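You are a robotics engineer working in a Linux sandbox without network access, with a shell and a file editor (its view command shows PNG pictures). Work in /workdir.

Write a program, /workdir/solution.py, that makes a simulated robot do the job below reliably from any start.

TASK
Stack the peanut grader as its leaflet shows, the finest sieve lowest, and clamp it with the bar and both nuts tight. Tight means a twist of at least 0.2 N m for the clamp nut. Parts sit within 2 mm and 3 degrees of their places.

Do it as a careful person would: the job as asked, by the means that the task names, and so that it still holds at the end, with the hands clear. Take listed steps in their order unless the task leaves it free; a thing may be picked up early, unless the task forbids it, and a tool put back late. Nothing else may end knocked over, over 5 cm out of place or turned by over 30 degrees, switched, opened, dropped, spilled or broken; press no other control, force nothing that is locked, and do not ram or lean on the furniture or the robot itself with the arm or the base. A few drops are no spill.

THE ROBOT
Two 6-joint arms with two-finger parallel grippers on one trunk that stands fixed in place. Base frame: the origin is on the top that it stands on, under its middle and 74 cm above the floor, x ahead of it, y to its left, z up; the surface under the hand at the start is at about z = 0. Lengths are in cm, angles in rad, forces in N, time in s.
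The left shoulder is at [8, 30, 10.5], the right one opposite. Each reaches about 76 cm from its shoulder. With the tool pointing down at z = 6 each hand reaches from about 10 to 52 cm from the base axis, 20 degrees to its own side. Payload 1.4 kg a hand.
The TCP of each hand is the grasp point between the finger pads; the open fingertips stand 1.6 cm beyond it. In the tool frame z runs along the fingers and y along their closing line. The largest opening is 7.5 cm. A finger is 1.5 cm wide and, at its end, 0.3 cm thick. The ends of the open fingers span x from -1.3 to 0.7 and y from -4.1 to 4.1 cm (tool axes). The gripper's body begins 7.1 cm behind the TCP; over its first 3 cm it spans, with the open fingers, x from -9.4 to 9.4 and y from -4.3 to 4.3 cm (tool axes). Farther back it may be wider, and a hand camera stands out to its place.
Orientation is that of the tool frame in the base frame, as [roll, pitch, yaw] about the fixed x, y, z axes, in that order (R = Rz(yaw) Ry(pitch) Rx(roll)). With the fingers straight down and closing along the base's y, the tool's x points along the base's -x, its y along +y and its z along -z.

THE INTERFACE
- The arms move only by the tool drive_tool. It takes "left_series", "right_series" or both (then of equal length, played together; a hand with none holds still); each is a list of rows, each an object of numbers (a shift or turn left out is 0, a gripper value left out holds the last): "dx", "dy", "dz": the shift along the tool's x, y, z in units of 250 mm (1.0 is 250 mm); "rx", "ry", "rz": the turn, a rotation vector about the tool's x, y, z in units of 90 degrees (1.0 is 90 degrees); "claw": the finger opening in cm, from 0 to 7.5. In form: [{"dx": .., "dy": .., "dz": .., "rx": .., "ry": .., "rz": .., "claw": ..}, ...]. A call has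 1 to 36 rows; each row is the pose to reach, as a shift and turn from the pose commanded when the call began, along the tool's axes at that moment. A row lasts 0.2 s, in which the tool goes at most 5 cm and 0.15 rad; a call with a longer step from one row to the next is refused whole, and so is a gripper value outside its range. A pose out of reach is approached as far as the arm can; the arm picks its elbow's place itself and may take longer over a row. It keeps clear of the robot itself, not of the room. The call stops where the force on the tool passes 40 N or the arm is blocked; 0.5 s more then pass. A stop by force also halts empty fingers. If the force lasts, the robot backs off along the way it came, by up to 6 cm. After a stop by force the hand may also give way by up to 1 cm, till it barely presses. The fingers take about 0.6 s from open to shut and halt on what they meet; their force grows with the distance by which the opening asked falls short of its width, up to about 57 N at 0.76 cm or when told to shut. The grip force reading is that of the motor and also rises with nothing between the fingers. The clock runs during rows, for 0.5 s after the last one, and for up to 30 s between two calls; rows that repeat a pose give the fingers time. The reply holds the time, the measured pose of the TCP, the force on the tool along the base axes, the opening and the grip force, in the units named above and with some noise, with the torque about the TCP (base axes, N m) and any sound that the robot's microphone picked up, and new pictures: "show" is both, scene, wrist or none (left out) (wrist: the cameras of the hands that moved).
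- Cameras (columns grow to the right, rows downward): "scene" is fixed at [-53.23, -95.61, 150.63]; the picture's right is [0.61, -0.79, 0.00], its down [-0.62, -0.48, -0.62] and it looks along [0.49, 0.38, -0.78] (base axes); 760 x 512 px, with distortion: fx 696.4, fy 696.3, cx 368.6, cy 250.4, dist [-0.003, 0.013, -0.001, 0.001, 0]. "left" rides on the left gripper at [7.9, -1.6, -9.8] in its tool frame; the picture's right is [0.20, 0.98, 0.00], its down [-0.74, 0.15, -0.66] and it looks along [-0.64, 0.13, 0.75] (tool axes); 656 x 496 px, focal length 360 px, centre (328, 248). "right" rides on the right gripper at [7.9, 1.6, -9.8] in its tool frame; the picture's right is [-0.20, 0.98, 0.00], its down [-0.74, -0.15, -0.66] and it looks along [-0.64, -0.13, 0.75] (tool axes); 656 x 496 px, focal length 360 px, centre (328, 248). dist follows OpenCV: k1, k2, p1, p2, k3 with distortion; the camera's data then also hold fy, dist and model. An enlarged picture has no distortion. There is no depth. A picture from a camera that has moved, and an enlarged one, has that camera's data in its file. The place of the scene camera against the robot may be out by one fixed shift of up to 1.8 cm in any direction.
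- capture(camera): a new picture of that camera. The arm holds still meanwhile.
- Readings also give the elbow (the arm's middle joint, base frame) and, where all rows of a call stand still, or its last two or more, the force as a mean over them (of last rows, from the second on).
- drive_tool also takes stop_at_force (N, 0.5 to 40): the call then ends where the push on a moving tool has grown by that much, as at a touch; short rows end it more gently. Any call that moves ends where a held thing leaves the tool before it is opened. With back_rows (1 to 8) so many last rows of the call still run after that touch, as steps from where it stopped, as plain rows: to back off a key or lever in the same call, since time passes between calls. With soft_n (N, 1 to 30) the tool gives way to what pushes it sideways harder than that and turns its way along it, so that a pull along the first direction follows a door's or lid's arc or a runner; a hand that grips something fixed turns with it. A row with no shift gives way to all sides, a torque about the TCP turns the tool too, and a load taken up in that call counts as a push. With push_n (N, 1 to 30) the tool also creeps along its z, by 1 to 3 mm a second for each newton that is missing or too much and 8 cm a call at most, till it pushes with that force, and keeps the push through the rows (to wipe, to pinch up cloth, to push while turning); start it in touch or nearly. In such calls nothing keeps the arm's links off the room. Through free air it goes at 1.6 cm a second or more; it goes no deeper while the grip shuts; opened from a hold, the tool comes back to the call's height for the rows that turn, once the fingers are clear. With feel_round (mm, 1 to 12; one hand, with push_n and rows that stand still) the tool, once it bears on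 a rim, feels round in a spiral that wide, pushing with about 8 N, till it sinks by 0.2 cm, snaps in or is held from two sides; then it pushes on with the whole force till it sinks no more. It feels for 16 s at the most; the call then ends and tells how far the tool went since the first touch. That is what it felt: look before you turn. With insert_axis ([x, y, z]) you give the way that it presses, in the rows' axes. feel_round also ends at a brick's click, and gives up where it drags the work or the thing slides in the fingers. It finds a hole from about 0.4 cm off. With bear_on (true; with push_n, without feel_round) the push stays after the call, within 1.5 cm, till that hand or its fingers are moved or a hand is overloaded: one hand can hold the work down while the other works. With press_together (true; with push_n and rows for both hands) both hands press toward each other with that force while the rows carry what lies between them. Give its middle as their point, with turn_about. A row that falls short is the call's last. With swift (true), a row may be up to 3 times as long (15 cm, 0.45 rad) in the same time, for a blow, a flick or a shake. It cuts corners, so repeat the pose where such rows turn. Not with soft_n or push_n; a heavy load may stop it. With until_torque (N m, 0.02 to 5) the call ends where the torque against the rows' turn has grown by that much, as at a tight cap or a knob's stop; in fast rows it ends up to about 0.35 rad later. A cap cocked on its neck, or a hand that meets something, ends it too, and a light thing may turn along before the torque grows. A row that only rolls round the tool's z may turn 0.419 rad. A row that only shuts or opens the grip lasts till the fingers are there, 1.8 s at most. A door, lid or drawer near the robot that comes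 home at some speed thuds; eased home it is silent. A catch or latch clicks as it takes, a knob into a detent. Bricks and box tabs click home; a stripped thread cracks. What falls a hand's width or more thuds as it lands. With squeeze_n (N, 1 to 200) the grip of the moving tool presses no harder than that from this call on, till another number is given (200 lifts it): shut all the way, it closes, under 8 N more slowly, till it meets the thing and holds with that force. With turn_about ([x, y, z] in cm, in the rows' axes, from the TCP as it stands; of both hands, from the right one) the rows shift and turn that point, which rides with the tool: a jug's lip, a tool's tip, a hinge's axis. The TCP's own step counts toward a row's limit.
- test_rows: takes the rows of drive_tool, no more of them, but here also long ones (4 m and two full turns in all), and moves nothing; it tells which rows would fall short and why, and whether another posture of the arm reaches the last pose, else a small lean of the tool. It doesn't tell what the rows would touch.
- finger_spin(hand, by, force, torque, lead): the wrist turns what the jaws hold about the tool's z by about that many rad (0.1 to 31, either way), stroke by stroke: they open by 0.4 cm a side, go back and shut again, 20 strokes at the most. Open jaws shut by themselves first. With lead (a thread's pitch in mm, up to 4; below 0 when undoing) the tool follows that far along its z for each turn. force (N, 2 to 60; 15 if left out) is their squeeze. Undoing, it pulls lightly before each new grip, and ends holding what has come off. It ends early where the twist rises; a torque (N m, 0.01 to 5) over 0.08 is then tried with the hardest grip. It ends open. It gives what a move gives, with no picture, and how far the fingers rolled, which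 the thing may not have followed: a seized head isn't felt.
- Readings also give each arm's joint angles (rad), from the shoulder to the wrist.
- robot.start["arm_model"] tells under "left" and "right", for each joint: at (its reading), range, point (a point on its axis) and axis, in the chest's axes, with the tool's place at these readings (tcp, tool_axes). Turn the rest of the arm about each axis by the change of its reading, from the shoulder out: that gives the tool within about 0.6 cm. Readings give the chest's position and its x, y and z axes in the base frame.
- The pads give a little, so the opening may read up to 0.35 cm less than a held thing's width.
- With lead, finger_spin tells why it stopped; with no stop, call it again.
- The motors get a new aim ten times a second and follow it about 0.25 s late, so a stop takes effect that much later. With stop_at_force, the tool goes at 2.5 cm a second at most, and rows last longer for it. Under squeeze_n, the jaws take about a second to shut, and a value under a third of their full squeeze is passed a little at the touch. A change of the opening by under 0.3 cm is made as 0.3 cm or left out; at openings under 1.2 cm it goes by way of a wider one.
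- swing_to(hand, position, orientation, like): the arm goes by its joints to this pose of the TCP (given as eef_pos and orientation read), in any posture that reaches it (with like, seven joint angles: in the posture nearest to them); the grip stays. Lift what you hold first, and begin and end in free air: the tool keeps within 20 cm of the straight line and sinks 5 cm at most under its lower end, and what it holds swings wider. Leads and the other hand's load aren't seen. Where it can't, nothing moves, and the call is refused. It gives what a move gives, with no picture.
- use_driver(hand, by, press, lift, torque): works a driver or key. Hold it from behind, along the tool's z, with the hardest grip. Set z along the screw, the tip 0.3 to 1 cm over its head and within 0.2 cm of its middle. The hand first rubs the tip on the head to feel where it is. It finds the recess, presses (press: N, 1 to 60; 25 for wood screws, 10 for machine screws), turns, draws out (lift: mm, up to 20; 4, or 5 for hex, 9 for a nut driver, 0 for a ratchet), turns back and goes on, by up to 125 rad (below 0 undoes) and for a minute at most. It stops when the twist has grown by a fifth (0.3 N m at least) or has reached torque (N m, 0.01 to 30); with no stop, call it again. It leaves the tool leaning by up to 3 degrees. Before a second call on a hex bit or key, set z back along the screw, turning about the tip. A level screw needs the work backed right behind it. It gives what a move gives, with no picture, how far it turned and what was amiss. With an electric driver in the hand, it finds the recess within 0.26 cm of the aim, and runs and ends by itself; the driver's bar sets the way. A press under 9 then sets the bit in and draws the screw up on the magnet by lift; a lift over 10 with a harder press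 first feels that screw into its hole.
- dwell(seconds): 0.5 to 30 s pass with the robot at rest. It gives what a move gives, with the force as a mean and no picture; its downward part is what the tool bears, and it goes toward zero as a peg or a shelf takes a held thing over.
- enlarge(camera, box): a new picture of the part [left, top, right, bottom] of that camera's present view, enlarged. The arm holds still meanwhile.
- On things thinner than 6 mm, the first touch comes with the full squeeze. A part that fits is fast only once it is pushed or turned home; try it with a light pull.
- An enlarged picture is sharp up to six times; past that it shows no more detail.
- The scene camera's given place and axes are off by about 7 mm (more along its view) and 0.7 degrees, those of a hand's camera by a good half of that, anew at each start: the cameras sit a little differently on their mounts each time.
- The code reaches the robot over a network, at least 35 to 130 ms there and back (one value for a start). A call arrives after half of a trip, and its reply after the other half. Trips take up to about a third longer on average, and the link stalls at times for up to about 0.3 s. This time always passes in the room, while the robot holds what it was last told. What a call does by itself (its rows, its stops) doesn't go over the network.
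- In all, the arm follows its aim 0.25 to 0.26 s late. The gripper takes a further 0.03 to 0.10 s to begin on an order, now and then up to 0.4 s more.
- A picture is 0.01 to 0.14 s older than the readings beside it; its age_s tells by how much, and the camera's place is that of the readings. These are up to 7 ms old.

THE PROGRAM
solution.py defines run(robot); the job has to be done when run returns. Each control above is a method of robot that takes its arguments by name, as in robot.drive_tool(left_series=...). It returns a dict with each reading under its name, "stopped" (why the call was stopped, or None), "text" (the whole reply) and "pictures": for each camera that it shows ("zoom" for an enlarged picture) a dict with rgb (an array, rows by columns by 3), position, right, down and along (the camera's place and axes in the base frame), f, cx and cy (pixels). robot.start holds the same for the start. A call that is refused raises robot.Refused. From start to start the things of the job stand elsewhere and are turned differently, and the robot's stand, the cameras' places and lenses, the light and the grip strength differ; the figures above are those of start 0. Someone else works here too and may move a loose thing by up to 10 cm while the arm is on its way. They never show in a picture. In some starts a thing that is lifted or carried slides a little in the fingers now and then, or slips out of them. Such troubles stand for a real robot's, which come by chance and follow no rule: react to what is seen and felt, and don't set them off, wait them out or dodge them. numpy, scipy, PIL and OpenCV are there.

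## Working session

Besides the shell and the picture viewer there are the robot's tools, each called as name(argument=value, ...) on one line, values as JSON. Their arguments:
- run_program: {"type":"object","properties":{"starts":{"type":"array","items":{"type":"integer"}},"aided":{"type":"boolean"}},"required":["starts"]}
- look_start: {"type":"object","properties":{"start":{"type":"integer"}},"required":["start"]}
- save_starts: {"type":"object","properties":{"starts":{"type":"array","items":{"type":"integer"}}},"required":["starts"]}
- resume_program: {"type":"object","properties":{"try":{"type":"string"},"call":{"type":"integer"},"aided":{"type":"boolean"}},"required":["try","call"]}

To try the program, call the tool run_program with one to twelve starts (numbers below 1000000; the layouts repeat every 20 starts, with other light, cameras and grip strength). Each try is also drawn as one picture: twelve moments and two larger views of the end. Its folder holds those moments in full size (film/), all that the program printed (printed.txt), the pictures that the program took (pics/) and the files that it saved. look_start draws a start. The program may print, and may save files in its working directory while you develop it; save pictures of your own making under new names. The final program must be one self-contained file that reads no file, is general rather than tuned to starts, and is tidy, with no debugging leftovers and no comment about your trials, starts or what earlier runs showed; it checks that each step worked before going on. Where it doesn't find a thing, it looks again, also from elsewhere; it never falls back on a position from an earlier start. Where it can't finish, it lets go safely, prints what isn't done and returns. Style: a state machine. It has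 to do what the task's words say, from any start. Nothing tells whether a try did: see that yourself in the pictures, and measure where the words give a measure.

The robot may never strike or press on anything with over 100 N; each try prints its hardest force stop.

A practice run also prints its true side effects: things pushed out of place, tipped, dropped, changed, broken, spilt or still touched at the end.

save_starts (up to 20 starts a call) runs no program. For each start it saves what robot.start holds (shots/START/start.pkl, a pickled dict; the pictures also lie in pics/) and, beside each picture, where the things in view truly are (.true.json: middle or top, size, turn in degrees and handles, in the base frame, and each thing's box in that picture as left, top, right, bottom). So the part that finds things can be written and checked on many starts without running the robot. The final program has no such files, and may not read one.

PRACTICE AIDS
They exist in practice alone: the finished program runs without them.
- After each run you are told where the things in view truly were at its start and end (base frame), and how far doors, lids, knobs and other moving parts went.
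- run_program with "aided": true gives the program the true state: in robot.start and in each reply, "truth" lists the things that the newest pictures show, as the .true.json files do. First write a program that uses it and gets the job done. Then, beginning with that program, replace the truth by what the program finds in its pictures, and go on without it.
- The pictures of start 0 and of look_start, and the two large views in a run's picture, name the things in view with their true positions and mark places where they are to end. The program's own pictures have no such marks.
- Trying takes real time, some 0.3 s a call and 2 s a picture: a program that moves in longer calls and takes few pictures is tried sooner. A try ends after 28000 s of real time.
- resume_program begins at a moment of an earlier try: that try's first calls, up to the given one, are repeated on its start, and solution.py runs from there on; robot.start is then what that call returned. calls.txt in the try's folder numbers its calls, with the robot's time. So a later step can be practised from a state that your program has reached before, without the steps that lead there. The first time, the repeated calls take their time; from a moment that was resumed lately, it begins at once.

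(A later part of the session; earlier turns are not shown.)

```bash
cd /workdir; cat src/00_head* src/10_geometry* src/20_shapes*
```

```text
"""Stack the peanut grader and clamp it with its bar and two nuts.

The hand cameras calibrate the arms against the stand. Each part is then found, gripped, measured in
the hand, set down under visual control and checked. Lengths are in cm and angles in rad.
"""
from dataclasses import dataclass, field

import cv2
import numpy as np
from scipy.spatial.transform import Rotation

RANDOM = np.random.default_rng(1)
DEG = np.pi / 180


class Trouble(Exception):
    """A step did not work out; the state machine decides what to do about it."""
# ---------------------------------------------------------------------------------------------------
# Geometry. All functions take single poses or stacks of them.

DOWN = np.diag([-1.0, 1.0, -1.0])
UP = np.array([0.0, 0.0, 1.0])


def turn(axis, angle):
    """The rotation about the x, y or z axis (0, 1, 2)."""
    i, j = (axis + 1) % 3, (axis + 2) % 3
    rot = np.zeros(np.shape(angle) + (3, 3))
    rot[..., axis, axis] = 1
    rot[..., i, i] = rot[..., j, j] = np.cos(angle)
    rot[..., j, i], rot[..., i, j] = np.sin(angle), -np.sin(angle)
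    return rot


def pose(rot, place):
    out = np.zeros(np.broadcast_shapes(np.shape(rot)[:-2], np.shape(place)[:-1]) + (4, 4))
    out[..., :3, :3], out[..., :3, 3], out[..., 3, 3] = rot, place, 1
    return out


def vector(*parts):
    return np.stack(np.broadcast_arrays(*parts), -1).astype(float)


def flat(x, y, z, yaw=0.0):
    return pose(turn(2, yaw), vector(x, y, z))


def inverse(frame):
    back = np.swapaxes(frame[..., :3, :3], -1, -2)
    return pose(back, -(back @ frame[..., :3, 3:])[..., 0])


def apply(frame, points):
    """Points given in a frame, in the axes that the frame itself is given in."""
    moved = np.atleast_2d(points) @ np.swapaxes(frame[..., :3, :3], -1, -2) + frame[..., None, :3, 3]
    return moved[..., 0, :] if np.ndim(points) == 1 else moved


def shifted(frame, by):
    return pose(frame[..., :3, :3], frame[..., :3, 3] + by)


def nudged(frame, step):
    """The frame shifted by step[:3] and turned about its origin by step[3:], in base axes."""
    rot = Rotation.from_rotvec(np.array(step[..., 3:])).as_matrix()
    return pose(rot @ frame[..., :3, :3], frame[..., :3, 3] + step[..., :3])


def offset(start, end):
    """The step that nudges start onto end."""
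    rot = end[..., :3, :3] @ np.swapaxes(start[..., :3, :3], -1, -2)
    return np.concatenate([end[..., :3, 3] - start[..., :3, 3], Rotation.from_matrix(rot).as_rotvec()], -1)


def straight(start, end, shift=2.5, twist=0.09):
    """Poses along the straight way to end, no more than shift and twist apart."""
    step = offset(start, end)
    count = int(np.ceil(max(1, norm(step[:3]) / shift, norm(step[3:]) / twist)))
    return nudged(start, np.arange(1, count + 1)[:, None] / count * step)


def through(start, corners, shift, twist=0.09):
    """Poses along straight ways from corner to corner."""
    return np.concatenate([straight(first, second, shift, twist) for first, second in zip([start, *corners], corners)])


def norm(vectors):
    return np.linalg.norm(vectors, axis=-1)


def wrap(angle, period=2 * np.pi):
    return (angle + period / 2) % period - period / 2


def bearing(vectors):
    return np.arctan2(vectors[..., 1], vectors[..., 0])


def slant(frame):
    """The angle between a frame's z axis and the vertical."""
    return np.arccos(np.clip(frame[..., 2, 2], -1, 1))


def upright(axis):
    """The least rotation that takes the vertical onto the axis."""
    about = np.cross(UP, axis) + [1e-9, 0, 0]
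    angle = np.arctan2(norm(about), axis[..., 2])
    return Rotation.from_rotvec(about * (angle / norm(about))[..., None]).as_matrix()


def leaning(heading, lean, roll=0.0):
    """The tool's orientation with the fingers leaning from straight down toward a heading."""
    return turn(2, heading) @ turn(0, roll) @ turn(1, -np.asarray(lean)) @ DOWN


def from_params(params):
    """The tool pose for x, y, z, heading, lean and roll."""
    return pose(leaning(params[..., 3], params[..., 4], params[..., 5]), params[..., :3])


def to_params(tool):
    heading, roll, pitch = Rotation.from_matrix(tool[:3, :3] @ DOWN).as_euler("ZXY")
    return np.r_[tool[:3, 3], heading, -pitch, roll]


def grid(*axes):
    """Every combination of the axes' values, as one flat array for each axis."""
    return [values.ravel() for values in np.meshgrid(*axes, indexing="ij")]


# ---------------------------------------------------------------------------------------------------
# The arm and its gripper

SIDE = {"left": 1.0, "right": -1.0}
UPPER_ARM, FOREARM, FOREARM_BEND, WRIST, HAND, HAND_OFFSET = 26.4, 25.224, 0.2402, 7.4, 16.62, 4.41
JOINT_LOW = np.array([-2.583, -1.536, 0.45, -1.536, 0.035, -2.059])
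JOINT_HIGH = np.array([3.019, 2.059, 3.054, 1.536, 3.107, 2.059])
FULL_OPENING = 7.5


def arm_base(hand):
    return np.array([6.0, 30 * SIDE[hand], 10.5])


def skeleton(hand, joints):
    """The tool's pose, and the places of shoulder, elbow and the two wrist joints."""
    q1, q2, q3, q4, q5, q6 = np.moveaxis(joints, -1, 0)
    side = SIDE[hand]
    swing = turn(2, -side * q1)
    shoulder = arm_base(hand) + 2 * swing[..., 0]
    elbow = shoulder + UPPER_ARM * (swing @ turn(1, q2))[..., 2]
    pitch = elbow + FOREARM * (swing @ turn(1, q2 + q3 - FOREARM_BEND))[..., 2]
    rot = swing @ turn(1, q2 + q3 + q4 - np.pi)
    wrist = pitch - WRIST * rot[..., 2]
    rot = rot @ turn(0, side * (q5 - np.pi / 2)) @ turn(2, side * q6) @ DOWN
    tool = pose(rot, wrist + HAND * rot[..., 2] + HAND_OFFSET * rot[..., 0])
    return tool, np.stack([shoulder, elbow, pitch, wrist], -2)


def forward(hand, joints):
    return skeleton(hand, joints)[0]


def joints_for(hand, tool):
    """The joint angles for a tool pose; beyond reach, the elbow's angle lies outside its range."""
    rot, side = tool[..., :3, :3], SIDE[hand]
    wrist = tool[..., :3, 3] - HAND * rot[..., 2] - HAND_OFFSET * rot[..., 0] - arm_base(hand)
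    swing = bearing(wrist)
    rest = turn(2, -swing) @ rot @ DOWN
    yaw = np.arcsin(np.clip(-rest[..., 1, 2], -1, 1))
    pitch = np.arctan2(rest[..., 0, 2], rest[..., 2, 2])
    roll = np.arctan2(rest[..., 1, 0], rest[..., 1, 1])
    out, up = norm(wrist[..., :2]) - 2 + WRIST * np.sin(pitch), wrist[..., 2] + WRIST * np.cos(pitch)
    cosine = (out ** 2 + up ** 2 - UPPER_ARM ** 2 - FOREARM ** 2) / (2 * UPPER_ARM * FOREARM)
    bend = np.arccos(np.clip(cosine, -1, 1))
    q2 = np.arctan2(out, up) - np.arctan2(FOREARM * np.sin(bend), UPPER_ARM + FOREARM * np.cos(bend))
    q3 = bend + FOREARM_BEND - np.maximum(cosine - 1, 0)
    return vector(-side * swing, q2, q3, pitch + np.pi - q2 - q3, np.pi / 2 + side * yaw, side * roll)


def joint_margin(joints):
    return np.minimum(joints - JOINT_LOW, JOINT_HIGH - joints).min(-1)


def chain(start, end, count, radius):
    """Balls (x, y, z, radius) along a line."""
    return np.column_stack([np.linspace(start, end, count), np.full(count, radius)])


def finger_balls(opening):
    levels = ((1.45, -0.3, 0.15, 2), (0.75, -1.0, 0.27, 3), (0.0, -1.7, 0.38, 3), (-1.0, -2.6, 0.56, 4),
              (-2.0, -3.5, 0.75, 4), (-3.5, -5.2, 1.3, 4))
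    return np.vstack([chain([0.6 - r, side * (opening / 2 + r), z], [far, side * (opening / 2 + r), z], count, r)
                      for side in (1, -1) for z, far, r, count in levels])


def body_balls(hand, opening):
    half = max(4.3, opening / 2 + 2.7) - 0.7
    balls = [chain([-0.1, y, z], [-8.7, y, z], 7, 0.8) for y in (half, -half) for z in (-5.2, -6.9)]
    balls += [chain([x, -half / 2, -5.5], [x, half / 2, -5.5], 3, 1.1) for x in (-0.4, -3.1, -5.8, -8.4)]
    camera = [9.2, -1.6 * SIDE[hand], -10.8]
    return np.vstack(balls + [chain([-4.4, 0, -9], [-4.4, 0, -15], 4, 3.1), chain([-4.4, 0, -17], [-4.4, 0, -20], 2, 3.8),
                              chain([-1.5, 0, -11.3], camera, 9, 0.9), chain(camera, camera, 1, 1.8)])


def link_balls(places):
    """Balls round the arm's links, for places as skeleton gives them."""
    shares = np.array([[1, 0, 0, 0], [0.8, 0.2, 0, 0], [0.6, 0.4, 0, 0], [0.4, 0.6, 0, 0], [0.2, 0.8, 0, 0],
                       [0, 1, 0, 0], [0, 0.8, 0.2, 0], [0, 0.6, 0.4, 0], [0, 0.4, 0.6, 0], [0, 0.2, 0.8, 0],
                       [0, 0, 1, 0], [0, 0, 0.5, 0.5]])
    return shares @ places, np.array([6, 4.5, 4.2, 4.2, 5, 6, 6.5, 6.5, 6, 5.5, 5, 4.5])


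def arm_balls(hand, joints, opening):
    """Balls that cover a whole arm, in the base frame."""
    tool, places = skeleton(hand, joints)
    links, sizes = link_balls(places)
    gripper = np.vstack([finger_balls(opening), body_balls(hand, opening)])
    return np.vstack([np.column_stack([links, 0.8 * sizes]), chain(arm_base(hand) * [1, 1, 0.3], arm_base(hand), 3, 4.5),
                      np.column_stack([apply(tool, gripper[:, :3]), gripper[:, 3] + 0.8])])
# ---------------------------------------------------------------------------------------------------
# The things. Each has its origin in the middle of its underside; stand and bar lie along their x.

BOARD_TOP = 1.2
POST_X, POST_TOP, SHOULDER, PLATE_TOP = 7.0, 20.3, 18.0, 1.4
RING_HEIGHT, SKIRT, WALL_MIDDLE = 3.4, 0.65, 4.85
LID_HEIGHT, BAR_HEIGHT, NUT_HEIGHT, NUT_RADIUS = 2.8, 1.2, 1.4, 1.4
STACK = ("pan", "blue", "green", "yellow", "red", "lid")
SIEVES = STACK[1:-1]
NUTS = ("first nut", "second nut")
PARTS = STACK + ("bar",) + NUTS


@dataclass
class Box:
    half_x: float
    half_y: float
    low: float
    high: float

    def distance(self, x, y, z):
        return outside(np.abs(x) - self.half_x, np.abs(y) - self.half_y, np.maximum(self.low - z, z - self.high))

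    def blocks(self, points, rays, near, far):
        for axis, half in enumerate((self.half_x, self.half_y)):
            near, far = clip_rays(points[:, axis], rays[:, axis], -half, half, near, far)
        return near < far


@dataclass
class Tube:
    inner: float
    outer: float
    low: float
    high: float
    x: float = 0.0

    def distance(self, x, y, z):
        radius = np.hypot(x - self.x, y)
        across = np.maximum(radius - self.outer, self.inner - radius) if self.inner else radius - self.outer
        return outside(across, np.maximum(self.low - z, z - self.high))

    def blocks(self, points, rays, near, far):
        start = points[:, :2] - [self.x, 0]
        a, b, c = (rays[:, :2] ** 2).sum(1), (start * rays[:, :2]).sum(1), (start ** 2).sum(1)
        root = np.sqrt(np.maximum(b * b - a * (c - (self.outer - GRAZE) ** 2), 0))
        near, far = np.maximum(near, (-b - root) / a), np.minimum(far, (-b + root) / a)
        widest = np.maximum(near * (a * near + 2 * b), far * (a * far + 2 * b)) + c
        return (near < far) & (widest > (self.inner + GRAZE) ** 2 * (self.inner > 0))


GRAZE = 0.04


def outside(*gaps):
    """The signed distance from a solid, given the gaps to it along its axes."""
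    return np.sqrt(sum(np.maximum(gap, 0) ** 2 for gap in gaps)) + np.minimum(np.max(gaps, axis=0), 0)


def clip_rays(start, rate, low, high, near, far):
    first, last = (low + GRAZE - start) / rate, (high - GRAZE - start) / rate
    return np.maximum(near, np.minimum(first, last)), np.minimum(far, np.maximum(first, last))


def circle(radius, z, count, x=0.0):
    """Edge points as rows of place and direction."""
    angle = (np.arange(count) + 0.5) * 2 * np.pi / count
    return vector(x + radius * np.cos(angle), radius * np.sin(angle), z, -np.sin(angle), np.cos(angle), 0)


def segment(start, end, count):
    start, way = np.array(start, float), np.subtract(end, start)
    places = start + (np.arange(count)[:, None] + 0.5) / count * way
    return np.hstack([places, np.tile(way / norm(way), (count, 1))])


def rectangle(half_x, half_y, z, count_x, count_y):
    return np.vstack([segment([-half_x, s * half_y, z], [half_x, s * half_y, z], count_x) for s in (1, -1)]
                     + [segment([s * half_x, -half_y, z], [s * half_x, half_y, z], count_y) for s in (1, -1)])


def flanks(tube, eye, count):
    """The two lines that bound a tube as the eye sees it."""
    toward = eye[:2] - [tube.x, 0]
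    angles = bearing(toward) + np.array([1, -1]) * np.arccos(min(1, tube.outer / (norm(toward) + 1e-9)))
    return np.vstack([segment([x, y, tube.low], [x, y, tube.high], count)
                      for x, y in zip(tube.x + tube.outer * np.cos(angles), tube.outer * np.sin(angles))])


@dataclass
class Shape:
    """Solids for collisions and occlusion, edges and coloured spots for vision, balls for carrying."""
    solids: list
    edges: list
    outlines: list
    spots: dict
    balls: np.ndarray = None
    height: float = 0.0
    radius: float = 0.0
    round: bool = True


def rim_balls(z, size):
    return np.column_stack([circle(5 - size, z, 28)[:, :3], np.full(28, size)])


def ring_shape(colour):
    wall = Tube(4.71, 5.0, SKIRT, RING_HEIGHT)
    faces = [circle(radius, z, 16) for radius in (4.69, 5.0) for z in (1.3, 2.7)]
    return Shape([wall, Tube(0, 4.6, 0, SKIRT)],
                 [circle(4.98, 3.38, 56), circle(4.72, 3.31, 56), circle(5.0, 0.68, 32), circle(4.6, 0.1, 48), circle(4.7, 1.0, 32)],
                 [(wall, 10)],
                 {colour: np.vstack(faces), "not " + colour: circle(5.9, 0, 20)},
                 np.vstack([rim_balls(z, 0.6) for z in (0.6, 2.8)]), RING_HEIGHT, 5.0)


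def lid_shape():
    knob = Tube(0, 1.35, 1.0, LID_HEIGHT)
    return Shape([Tube(0, 5.0, SKIRT, 1.0), Tube(0, 4.6, 0, SKIRT), knob],
                 [circle(5.0, 1.0, 64), circle(1.35, LID_HEIGHT, 24), circle(1.35, 1.0, 24)], [(knob, 6)],
                 {"steel": np.vstack([circle(2.8, 1.0, 12), circle(4.2, 1.0, 16)]), "not steel": circle(5.9, 0, 20),
                  "black": np.vstack([circle(0.7, LID_HEIGHT, 8), circle(1.35, 1.9, 12)])},
                 rim_balls(0.5, 0.5), LID_HEIGHT, 5.0)


def bar_shape():
    holes = [circle(0.5, BAR_HEIGHT, 12, x) for x in (POST_X, -POST_X)]
    return Shape([Box(8.6, 1.2, 0, BAR_HEIGHT)],
                 [rectangle(8.6, 1.2, BAR_HEIGHT, 24, 5), rectangle(8.6, 1.2, 0, 24, 5)] + holes, [],
                 {"steel": rectangle(5.5, 0.6, BAR_HEIGHT, 10, 1), "not steel": rectangle(9.6, 2.2, 0, 10, 2)},
                 np.vstack([chain([-8, y, 0.6], [8, y, 0.6], 17, 0.6) for y in (0.6, -0.6)]), BAR_HEIGHT, 8.7, False)


def nut_shape():
    head = Tube(0.43, NUT_RADIUS, 0.4, NUT_HEIGHT)
    return Shape([head, Tube(0.43, 0.85, 0, 0.4)],
                 [circle(1.38, NUT_HEIGHT, 28), circle(1.38, 0.4, 28), circle(0.85, 0, 16)], [(head, 4)],
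                 {"black": np.vstack([circle(0.9, NUT_HEIGHT, 10), circle(NUT_RADIUS, 0.9, 12), circle(1.1, 0.4, 10)]),
                  "not black": np.vstack([circle(2.2, 0, 12), circle(2.2, NUT_HEIGHT, 12)])},
                 np.column_stack([circle(0.7, 0.7, 6)[:, :3], np.full(6, 0.7)]), NUT_HEIGHT, NUT_RADIUS)


def stand_shape():
    posts = [Tube(0, 0.69, PLATE_TOP, SHOULDER, x) for x in (POST_X, -POST_X)]
    studs = [Tube(0, 0.39, SHOULDER, POST_TOP - 0.3, x) for x in (POST_X, -POST_X)]
    edges = [rectangle(9.46, 6.21, PLATE_TOP - GRAZE, 30, 20), rectangle(9.46, 6.21, 0, 15, 10)]
    edges += [circle(radius, z, 32) for radius in (4.74, 5.24) for z in (PLATE_TOP, PLATE_TOP + 0.5)]
    edges += [circle(radius, z, 10, x) for x in (POST_X, -POST_X)
              for radius, z in ((0.69, SHOULDER), (0.69, PLATE_TOP), (0.3, POST_TOP))]
    slate = [rectangle(8.6, 5.5, PLATE_TOP, 8, 5), circle(3.0, PLATE_TOP, 10)]
    return Shape([Box(9.46, 6.21, 0, PLATE_TOP - GRAZE), Tube(4.74, 5.24, 1.0, PLATE_TOP + 0.5)] + posts + studs,
                 edges, [(post, 24) for post in posts] + [(stud, 4) for stud in studs],
                 {"slate": np.vstack(slate), "not slate": rectangle(10.6, 7.3, 0, 9, 6)},
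                 None, POST_TOP, 11.4, False)


def board_shape():
    return Shape([Box(38, 17, 0, BOARD_TOP)], [rectangle(38, 17, BOARD_TOP, 70, 32), rectangle(38, 17, 0, 35, 16)], [],
                 {"wood": rectangle(36.5, 15.5, BOARD_TOP, 30, 14), "not wood": rectangle(39.5, 18.5, 0, 30, 14)},
                 None, BOARD_TOP, 41.7, False)


SHAPES = {"board": board_shape(), "stand": stand_shape(), "pan": ring_shape("steel"), "lid": lid_shape(),
          "bar": bar_shape(), **{name: ring_shape(name) for name in SIEVES}, **{name: nut_shape() for name in NUTS}}


def distance(solids, frame, points):
    x, y, z = np.moveaxis((points - frame[:3, 3]) @ frame[:3, :3], -1, 0)
    return np.min([solid.distance(x, y, z) for solid in solids], axis=0)


def hidden(solids, frame, points, eye):
    """Which points the solids hide from the eye."""
    back = inverse(frame)
    points = apply(back, points)
    rays = apply(back, eye) - points
    rays[np.abs(rays) < 1e-9] = 1e-9
    out = np.zeros(len(points), bool)
    for solid in solids:
        out |= solid.blocks(points, rays, *clip_rays(points[:, 2], rays[:, 2], solid.low, solid.high, 0, 1))
    return out
```

```bash
cd /workdir; cat src/30_world* src/40_plans*
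```

```text
# ---------------------------------------------------------------------------------------------------
# What stands where, and how the hands get about in it

ROOMY = 4.0
CLUTTER = BOARD_TOP + RING_HEIGHT
MAST = [Tube(0, 6.0, 0, 9), Tube(0, 4.0, 0, 80)]
ARM_FOOT = [Box(4.5, 10.0, 0, 1.2)]
ARM_COLUMN = [Tube(0, 6.8, 0, 16)]
LEAFLET = [Box(23.0, 1.0, 0, 33.0)]
LEAFLET_SLOPE = 33 * DEG


@dataclass
class Load:
    """A thing in the hand, with its pose in the tool's frame."""
    name: str
    frame: np.ndarray


class World:
    def __init__(self):
        self.things = {}
        self.built = []
        self.arms = {}

    def bearers(self, frame):
        """The stand and what is stacked on it, if the pose lies on them."""
        stand = self.things["stand"]
        if frame[2, 3] < stand[2, 3] + 1 or norm(frame[:2, 3] - stand[:2, 3]) > 10:
            return set()
        return {name for name, at in self.things.items()
                if name != "board" and at[2, 3] < frame[2, 3] and norm(at[:2, 3] - stand[:2, 3]) < 2}

    def obstacles(self, arm):
        """Name, solids, frame, radius and height of all that this arm must keep off."""
        for name, frame in self.things.items():
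            shape = SHAPES[name]
            yield name, shape.solids, frame, shape.radius, shape.height + shape.radius * slant(frame)
        yield "mast", MAST, np.eye(4), 6, 80
        for other in self.arms.values():
            base = arm_base(other.hand) * [1, 1, 0]
            yield "foot", ARM_FOOT, flat(*base), 11, 1.2
            way = (other.tool[:3, 3] - base) * [1, 1, 0]
            if other is arm:
                yield "column", ARM_COLUMN, flat(*base), 7, 16
            else:
                half = norm(way) / 2 + 8
                yield "arm", [Box(half, 7.0, 0, 55)], flat(*(base + way / 2), bearing(way)), half + 4, 55
        if "board" in self.things:
            board = self.things["board"]
            across = wrap(bearing(board[:3, 0]) + np.pi / 2, np.pi)
            edge = flat(*board[:2, 3], 0, across - np.pi / 2) @ pose(turn(0, -LEAFLET_SLOPE), [0, 18.0, 0])
            yield "leaflet", LEAFLET, edge, 32, 30

    def clearance(self, arm, tools, opening, load=None, touch=None, floor=0.0):
        """How far the arm and its load stay from everything and from its joints' limits, up to ROOMY.

        With touch (the things that the fingers are meant to meet), the fingers may also come near the table.
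        """
        tools = np.asarray(tools)
        joints = joints_for(arm.hand, tools.reshape(-1, 4, 4))
        result = np.minimum(ROOMY, 40 * (joint_margin(joints - arm.offsets) - 0.05))
        live = np.flatnonzero(result > -8)
        fingers, body = finger_balls(opening), body_balls(arm.hand, opening)
        balls = [fingers, body]
        if load is not None:
            carried = SHAPES[load.name].balls
            balls.append(np.column_stack([apply(load.frame, carried[:, :3]), carried[:, 3]]))
        balls = np.vstack(balls)
        links, link_sizes = link_balls(skeleton(arm.hand, joints[live])[1])
        points = np.concatenate([apply(tools.reshape(-1, 4, 4)[live], balls[:, :3]), links], 1)
        sizes = np.r_[balls[:, 3], link_sizes]
        is_finger, is_link = np.arange(len(sizes)) < len(fingers), np.arange(len(sizes)) >= len(balls)
        to_floor = np.where(is_finger & (touch is not None), 8.0, 1.0)
        x, y, bottom = points[..., 0], points[..., 1], points[..., 2] - sizes
        middle = self.things["board"][1, 3] if "board" in self.things else 0.0
        gaps = np.minimum((bottom - floor) * to_floor, np.minimum(max(middle + 60, 42) - y, y - min(middle - 70, -42)) - sizes)
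        for name, solids, frame, radius, height in self.obstacles(arm):
            if load is not None and name == load.name:
                continue
            reach = radius + ROOMY + sizes
            if name in ("column", "foot"):
                reach[is_link] = 0
            elif touch is not None and name in touch:
                reach[is_finger] = 0
            near = np.nonzero((bottom < frame[2, 3] + height + ROOMY) & (np.abs(x - frame[0, 3]) < reach)
                              & (np.abs(y - frame[1, 3]) < reach))
            gap = distance(solids, frame, points[near]) - sizes[near[1]]
            gaps[near] = np.minimum(gaps[near], gap * to_floor[near[1]] if name == "board" else gap)
        camera = points[:, len(fingers) + len(body) - 1, None]
        own = (norm(camera - links[:, :8]) - link_sizes[:8]).min(1, initial=99) - 2.5
        result[live] = np.minimum(result[live], np.minimum(gaps.min(1), own))
        return result.reshape(tools.shape[:-2])

    def route(self, arm, goal, want):
        """A way for the tool to the goal that keeps clear of things, short and, with a load, low."""
        opening, load = arm.opening, arm.load
        ends = np.array([to_params(arm.tool), to_params(goal)])
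        floor = CLUTTER + 0.8 - want
        at_ends = self.clearance(arm, from_params(ends), opening, load, floor=floor)
        scale = np.array([1, 1, 1, 13, 15, 15])

        def trace(vias, count):
            corners = np.concatenate([np.tile(ends[0], (len(vias), 1, 1)), vias, np.tile(ends[1], (len(vias), 1, 1))], 1)
            marks = np.cumsum(np.pad(norm(np.diff(corners, axis=1) * scale) + 1e-6, ((0, 0), (1, 0))), 1)
            along = marks[:, -1:] * np.linspace(0, 1, count + 1)[1:]
            shares = np.clip((along[..., None] - marks[:, None, :-1]) / np.diff(marks)[:, None], 0, 1)
            return ends[0] + shares @ np.diff(corners, axis=1), along

        def judge(vias, count):
            params, along = trace(vias, count)
            need = np.minimum(want, np.minimum(at_ends[0] + 0.3 * along, at_ends[1] + 0.3 * (along[:, -1:] - along)))
            lack = np.maximum(need - self.clearance(arm, from_params(params), opening, load, floor=floor), 0)
            cost = along[:, -1] * (1 + 30 * (lack ** 2).mean(1)) + 30 * lack.max(1)
            return cost + (0 if load is None else 2 * params[..., 2].mean(1)), lack.max(1), along[:, -1]

        thirds = ends[0] + np.array([[1 / 3], [2 / 3]]) * (ends[1] - ends[0])
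        vias = np.array([thirds] + [ends + [0, 0, rise, 0, 0.02 * rise, 0] for rise in (3, 6, 10, 15)])
        spread = np.array([6, 6, 5, 0.3, 0.15, 0.03])
        length = norm((ends[1] - ends[0]) * scale)
        for attempt in range(12):
            count = int(length / 2.5) + 8
            cost, _, lengths = judge(vias, count)
            order = np.argsort(cost)[:10]
            best, length = vias[order[:1]], lengths[order[0]]
            lack = judge(best, 3 * count)[1][0]
            if lack < (0.25 if attempt == 0 or attempt > 2 else 0) + 0.06 * attempt:
                return from_params(trace(best, int(length / 2.2) + 1)[0][0])
            noise = RANDOM.normal(size=(130, 2, 6)) * spread * RANDOM.choice([0.25, 0.6, 1.3], (130, 1, 1))
            vias = np.concatenate([vias[order], vias[RANDOM.choice(order, 130)] + noise])
        raise Trouble(f"the {arm.hand} hand finds no free way")


# ---------------------------------------------------------------------------------------------------
# Choosing grips

LEANS = np.arange(10, 76, 5) * DEG
HOVER = 5.0
GOOD_ROOM, LEAST_ROOM = 2.2, 0.3


@dataclass
class Transfer:
    """One pick and place. The goal is the thing's seat, or a stop on the way where the grip can change."""
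    name: str
    arm: "Arm"
    lean: float
    side: float
    pick_heading: float
    goal: np.ndarray
    place_heading: float
    final: bool
    sweep: float = 0.0


def is_ring(name):
    return name in STACK[:-1]


def grip_opening(name):
    return 2.4 if is_ring(name) else 3.3 if name == "bar" else 4.6


def release_opening(name):
    return 1.6 if is_ring(name) else 3.3 if name == "bar" else 4.2


def grip_pose(name, frame, heading, lean, side=0.0):
    """The tool's pose for a grip: on a ring's wall to one side, on the bar at or before its middle, else centred."""
    fingers = leaning(0.0, lean)
    pad = fingers @ ([-0.5, 0, 0.4] if is_ring(name) else [0, 0, 1.1])
    lowest = np.minimum((fingers @ [0.6, 0, 1.6])[..., 2], (fingers @ [-0.4, 0, 1.6])[..., 2])
    ahead, aside = (3.0 * side, 0.0) if name == "bar" else (0.0, WALL_MIDDLE * side)
    within = pose(fingers, vector(ahead - pad[..., 0], aside, (1.25 if name in STACK else 0.27) - lowest))
    return pose(upright(frame[:3, 2]) @ turn(2, heading), frame[:3, 3]) @ within


def sides_for(name):
    return np.array([1.0, -1.0] if is_ring(name) else [0.0, -1.0, 1.0] if name == "bar" else [0.0])


def headings_for(name, frame, step):
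    if name == "bar":
        return wrap(bearing(upright(frame[:3, 2]).T @ frame[:3, 0]) + np.array([0, np.pi]))
    return np.arange(-165, 166, step) * DEG


def approach(name, tools, side, stand):
    """Shifts from the tool's pose at a seat, in the order in which the thing comes in."""
    if name not in STACK:
        rise = POST_TOP - SHOULDER - (0 if name == "bar" else BAR_HEIGHT)
        return np.broadcast_to([(rise + 2.0) * UP, (rise + 0.6) * UP, 0 * UP], tools.shape[:-2] + (3, 3))
    way = side * (tools[..., :3, 1] @ stand[:3, 1]) if is_ring(name) else tools[..., :3, 2] @ stand[:3, 1]
    out = -np.sign(way + 1e-9)[..., None] * stand[:3, 1] * (-1 if is_ring(name) else 1)
    return np.stack([11.5 * out + 2.4 * UP, 7.5 * out + 2.4 * UP, 3.5 * out + 2.2 * UP, 0 * out + 1.6 * UP, 0 * out], -2)


def grip_table(world, name, frame, seat=False, step=5):
    """The room that each grip (arm, lean, side) has on a thing at this pose, and its best heading."""
    headings = headings_for(name, frame, step)
    lean, side, heading = np.meshgrid(LEANS, sides_for(name), headings, indexing="ij")
    tools = grip_pose(name, frame, heading, lean, side)
    shifts = approach(name, tools, side, world.things["stand"]) if seat else np.array([HOVER * UP, 2 * UP, 0 * UP])
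    tools = shifted(tools[..., None, :, :], shifts)
    touch = world.bearers(frame) | {name}
    opening = release_opening(name) if seat else grip_opening(name)
    rooms, best = [], []
    for arm in world.arms.values():
        room = np.minimum(world.clearance(arm, tools, opening, touch=touch).min(-1), GOOD_ROOM + 1)
        if seat and name in NUTS:
            room = np.min([np.roll(room, back, -1) for back in range(13)], axis=0)
        askew = np.abs(wrap(heading - bearing(frame[:3, 3] - arm_base(arm.hand))))
        merit = np.minimum(room, GOOD_ROOM) + 0.2 * (room - GOOD_ROOM - 1) - 0.1 * askew
        rooms.append(merit.max(-1) + 0.4)
        best.append(headings[merit.argmax(-1)])
    return np.array(rooms), np.array(best)


def free_spots(world, name, count):
    """Poses on the board where a thing could be put down, the roomiest first."""
    board, shape = world.things["board"], SHAPES[name]
    along, across, yaw = grid(np.arange(-30, 31, 5), np.arange(-12, 13, 4), [0] if shape.round else np.arange(6) * np.pi / 6)
    spots = board @ flat(along, across, BOARD_TOP, yaw)
    points = apply(spots, shape.balls[:, :3])
    room = np.full(len(spots), 7.0)
    for other, frame in world.things.items():
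        if other not in (name, "board"):
            room = np.minimum(room, distance(SHAPES[other].solids, frame, points).min(1))
    score = room - 0.08 * norm(spots[:, :2, 3] - [30, 0]) + RANDOM.uniform(0, 2, len(spots))
    return [spots[i] for i in np.argsort(-score) if room[i] > 2.5][:count]


def stops_for(world, name):
    """Where a thing can rest while the grip changes. On the lid's knob, the bar can be taken from the side."""
    stops = free_spots(world, name, 30 if name == "bar" else 10)
    if name == "bar":
        across = bearing(world.things["stand"][:3, 0])
        knob = world.things["lid"][:3, 3] + LID_HEIGHT * UP
        stops += [flat(*knob, across + angle * DEG) for angle in range(40, 141, 10)]
    return stops


def plan_transfer(world, name, seats):
    """The first step of the roomiest way to bring a thing to one of the seats."""
    liking = -0.8 * np.abs(LEANS - (40 if name == "bar" else 35) * DEG)[:, None] - 0.3 * np.abs(sides_for(name))
    frames = [world.things[name]] + seats
    tables = [grip_table(world, name, frame, seat=index > 0) for index, frame in enumerate(frames)]

    def link(first, second):
        rooms = np.minimum(tables[first][0], tables[second][0])
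        merit = rooms + 0.1 * (tables[first][0] + tables[second][0]) + liking
        choice = np.unravel_index(merit.argmax(), merit.shape)
        return rooms[choice], choice

    worth = {index: np.inf for index in range(1, len(frames))}
    if max(link(0, index)[0] for index in worth) < 1.3:
        frames += stops_for(world, name)
        tables += [grip_table(world, name, frame, step=15) for frame in frames[len(tables):]]
        for _ in range(2):
            worth |= {stop: max(min(link(stop, onward)[0], value) for onward, value in worth.items()) - 0.3
                      for stop in range(len(seats) + 1, len(frames))}
    goal = max(worth, key=lambda index: min(link(0, index)[0] - 0.3 * (index > len(seats)), worth[index]))
    room, choice = link(0, goal)
    if room < LEAST_ROOM:
        raise Trouble(f"no grip reaches the {name}")
    return Transfer(name, list(world.arms.values())[choice[0]], LEANS[choice[1]], sides_for(name)[choice[2]],
                    tables[0][1][choice], frames[goal], tables[goal][1][choice], goal <= len(seats))


def clamped(load):
    """The load's pose nearest to the one noted that the shut fingers allow: square between them, and centred."""
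    frame = load.frame
    for axis in (2, 0) if load.name == "bar" else (2,):
        along = frame[:3, axis]
        frame = nudged(frame, np.r_[0, 0, 0, np.cross(along, along * [1, 0, 1] / norm(along * [1, 0, 1]))])
    return shifted(frame, [0, np.sign(frame[1, 3]) * WALL_MIDDLE * is_ring(load.name) - frame[1, 3], 0])


def tool_for(load, goal, like):
    """The tool's pose that brings the load to a goal, headed about as the given pose is."""
    yaw = bearing((inverse(goal) @ like @ load.frame)[..., :3, 0])
    return goal @ flat(0, 0, 0, yaw if SHAPES[load.name].round else np.pi * np.round(yaw / np.pi)) @ inverse(load.frame)


def orbit(tool, frame, angles):
    """The tool's poses as it turns about a frame's z axis."""
    return frame @ flat(0, 0, 0, angles) @ inverse(frame) @ tool


def stroke_arc(world, arm, nut, leans):
    """The lean and the first and last heading of the longest stroke that turns a nut down."""
    headings = np.arange(-165, 166, 5) * DEG
    lean, heading = np.meshgrid(leans, headings, indexing="ij")
    tools = grip_pose(NUTS[0], nut, heading, lean)
    rooms = np.min([world.clearance(arm, shifted(tools, rise * UP), 4.2, touch=set(world.things)) for rise in (0, 1.5)], 0)
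    best = -np.inf, None
    for row, room in zip(leans, rooms):
        for count in range(5, 25):
            least = np.lib.stride_tricks.sliding_window_view(room, count).min(1)
            start = least.argmax()
            merit = 3 * min(least[start], 1.6) + 0.2 * least[start] + 0.12 * count - 3 * abs(row - 35 * DEG)
            if least[start] > LEAST_ROOM and merit > best[0]:
                best = merit, (row, headings[start + count - 1], headings[start])
    return best


def view_poses(world, arm, target, nearest, farthest, opening):
    """Tool poses with room to spare from which the hand's camera has a point in view below the fingers."""
    count = 1500
    radial = bearing(target - arm_base(arm.hand))
    rot = leaning(radial + RANDOM.uniform(-1.6, 1.6, count), RANDOM.uniform(-10, 50, count) * DEG,
                  RANDOM.uniform(-0.3, 0.3, count))
    rays = vector(RANDOM.uniform(-0.25, 0.25, count), RANDOM.uniform(-0.38, -0.15, count), 1)
    within = apply(arm.mount, rays * RANDOM.uniform(nearest, farthest, (count, 1)))
    tools = pose(rot, target - (rot @ within[..., None])[..., 0])
    return tools[(world.clearance(arm, tools, opening) > 3.5) & (tools[:, 2, 3] > 9)]


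def rest_pose(world, arm, height=18.0):
    """A pose out of the other arm's way, swung as far outward as there is room."""
    swing = SIDE[arm.hand] * np.array([45, 35, 25, 15, 5, 0, -10]) * DEG
    tools = pose(leaning(swing, (height - 3) * 1.2 * DEG), arm_base(arm.hand) + vector(30 * np.cos(swing), 30 * np.sin(swing), height - 10.5))
    return tools[np.argmax(np.minimum(world.clearance(arm, tools, 2.4), 3.0))]
```

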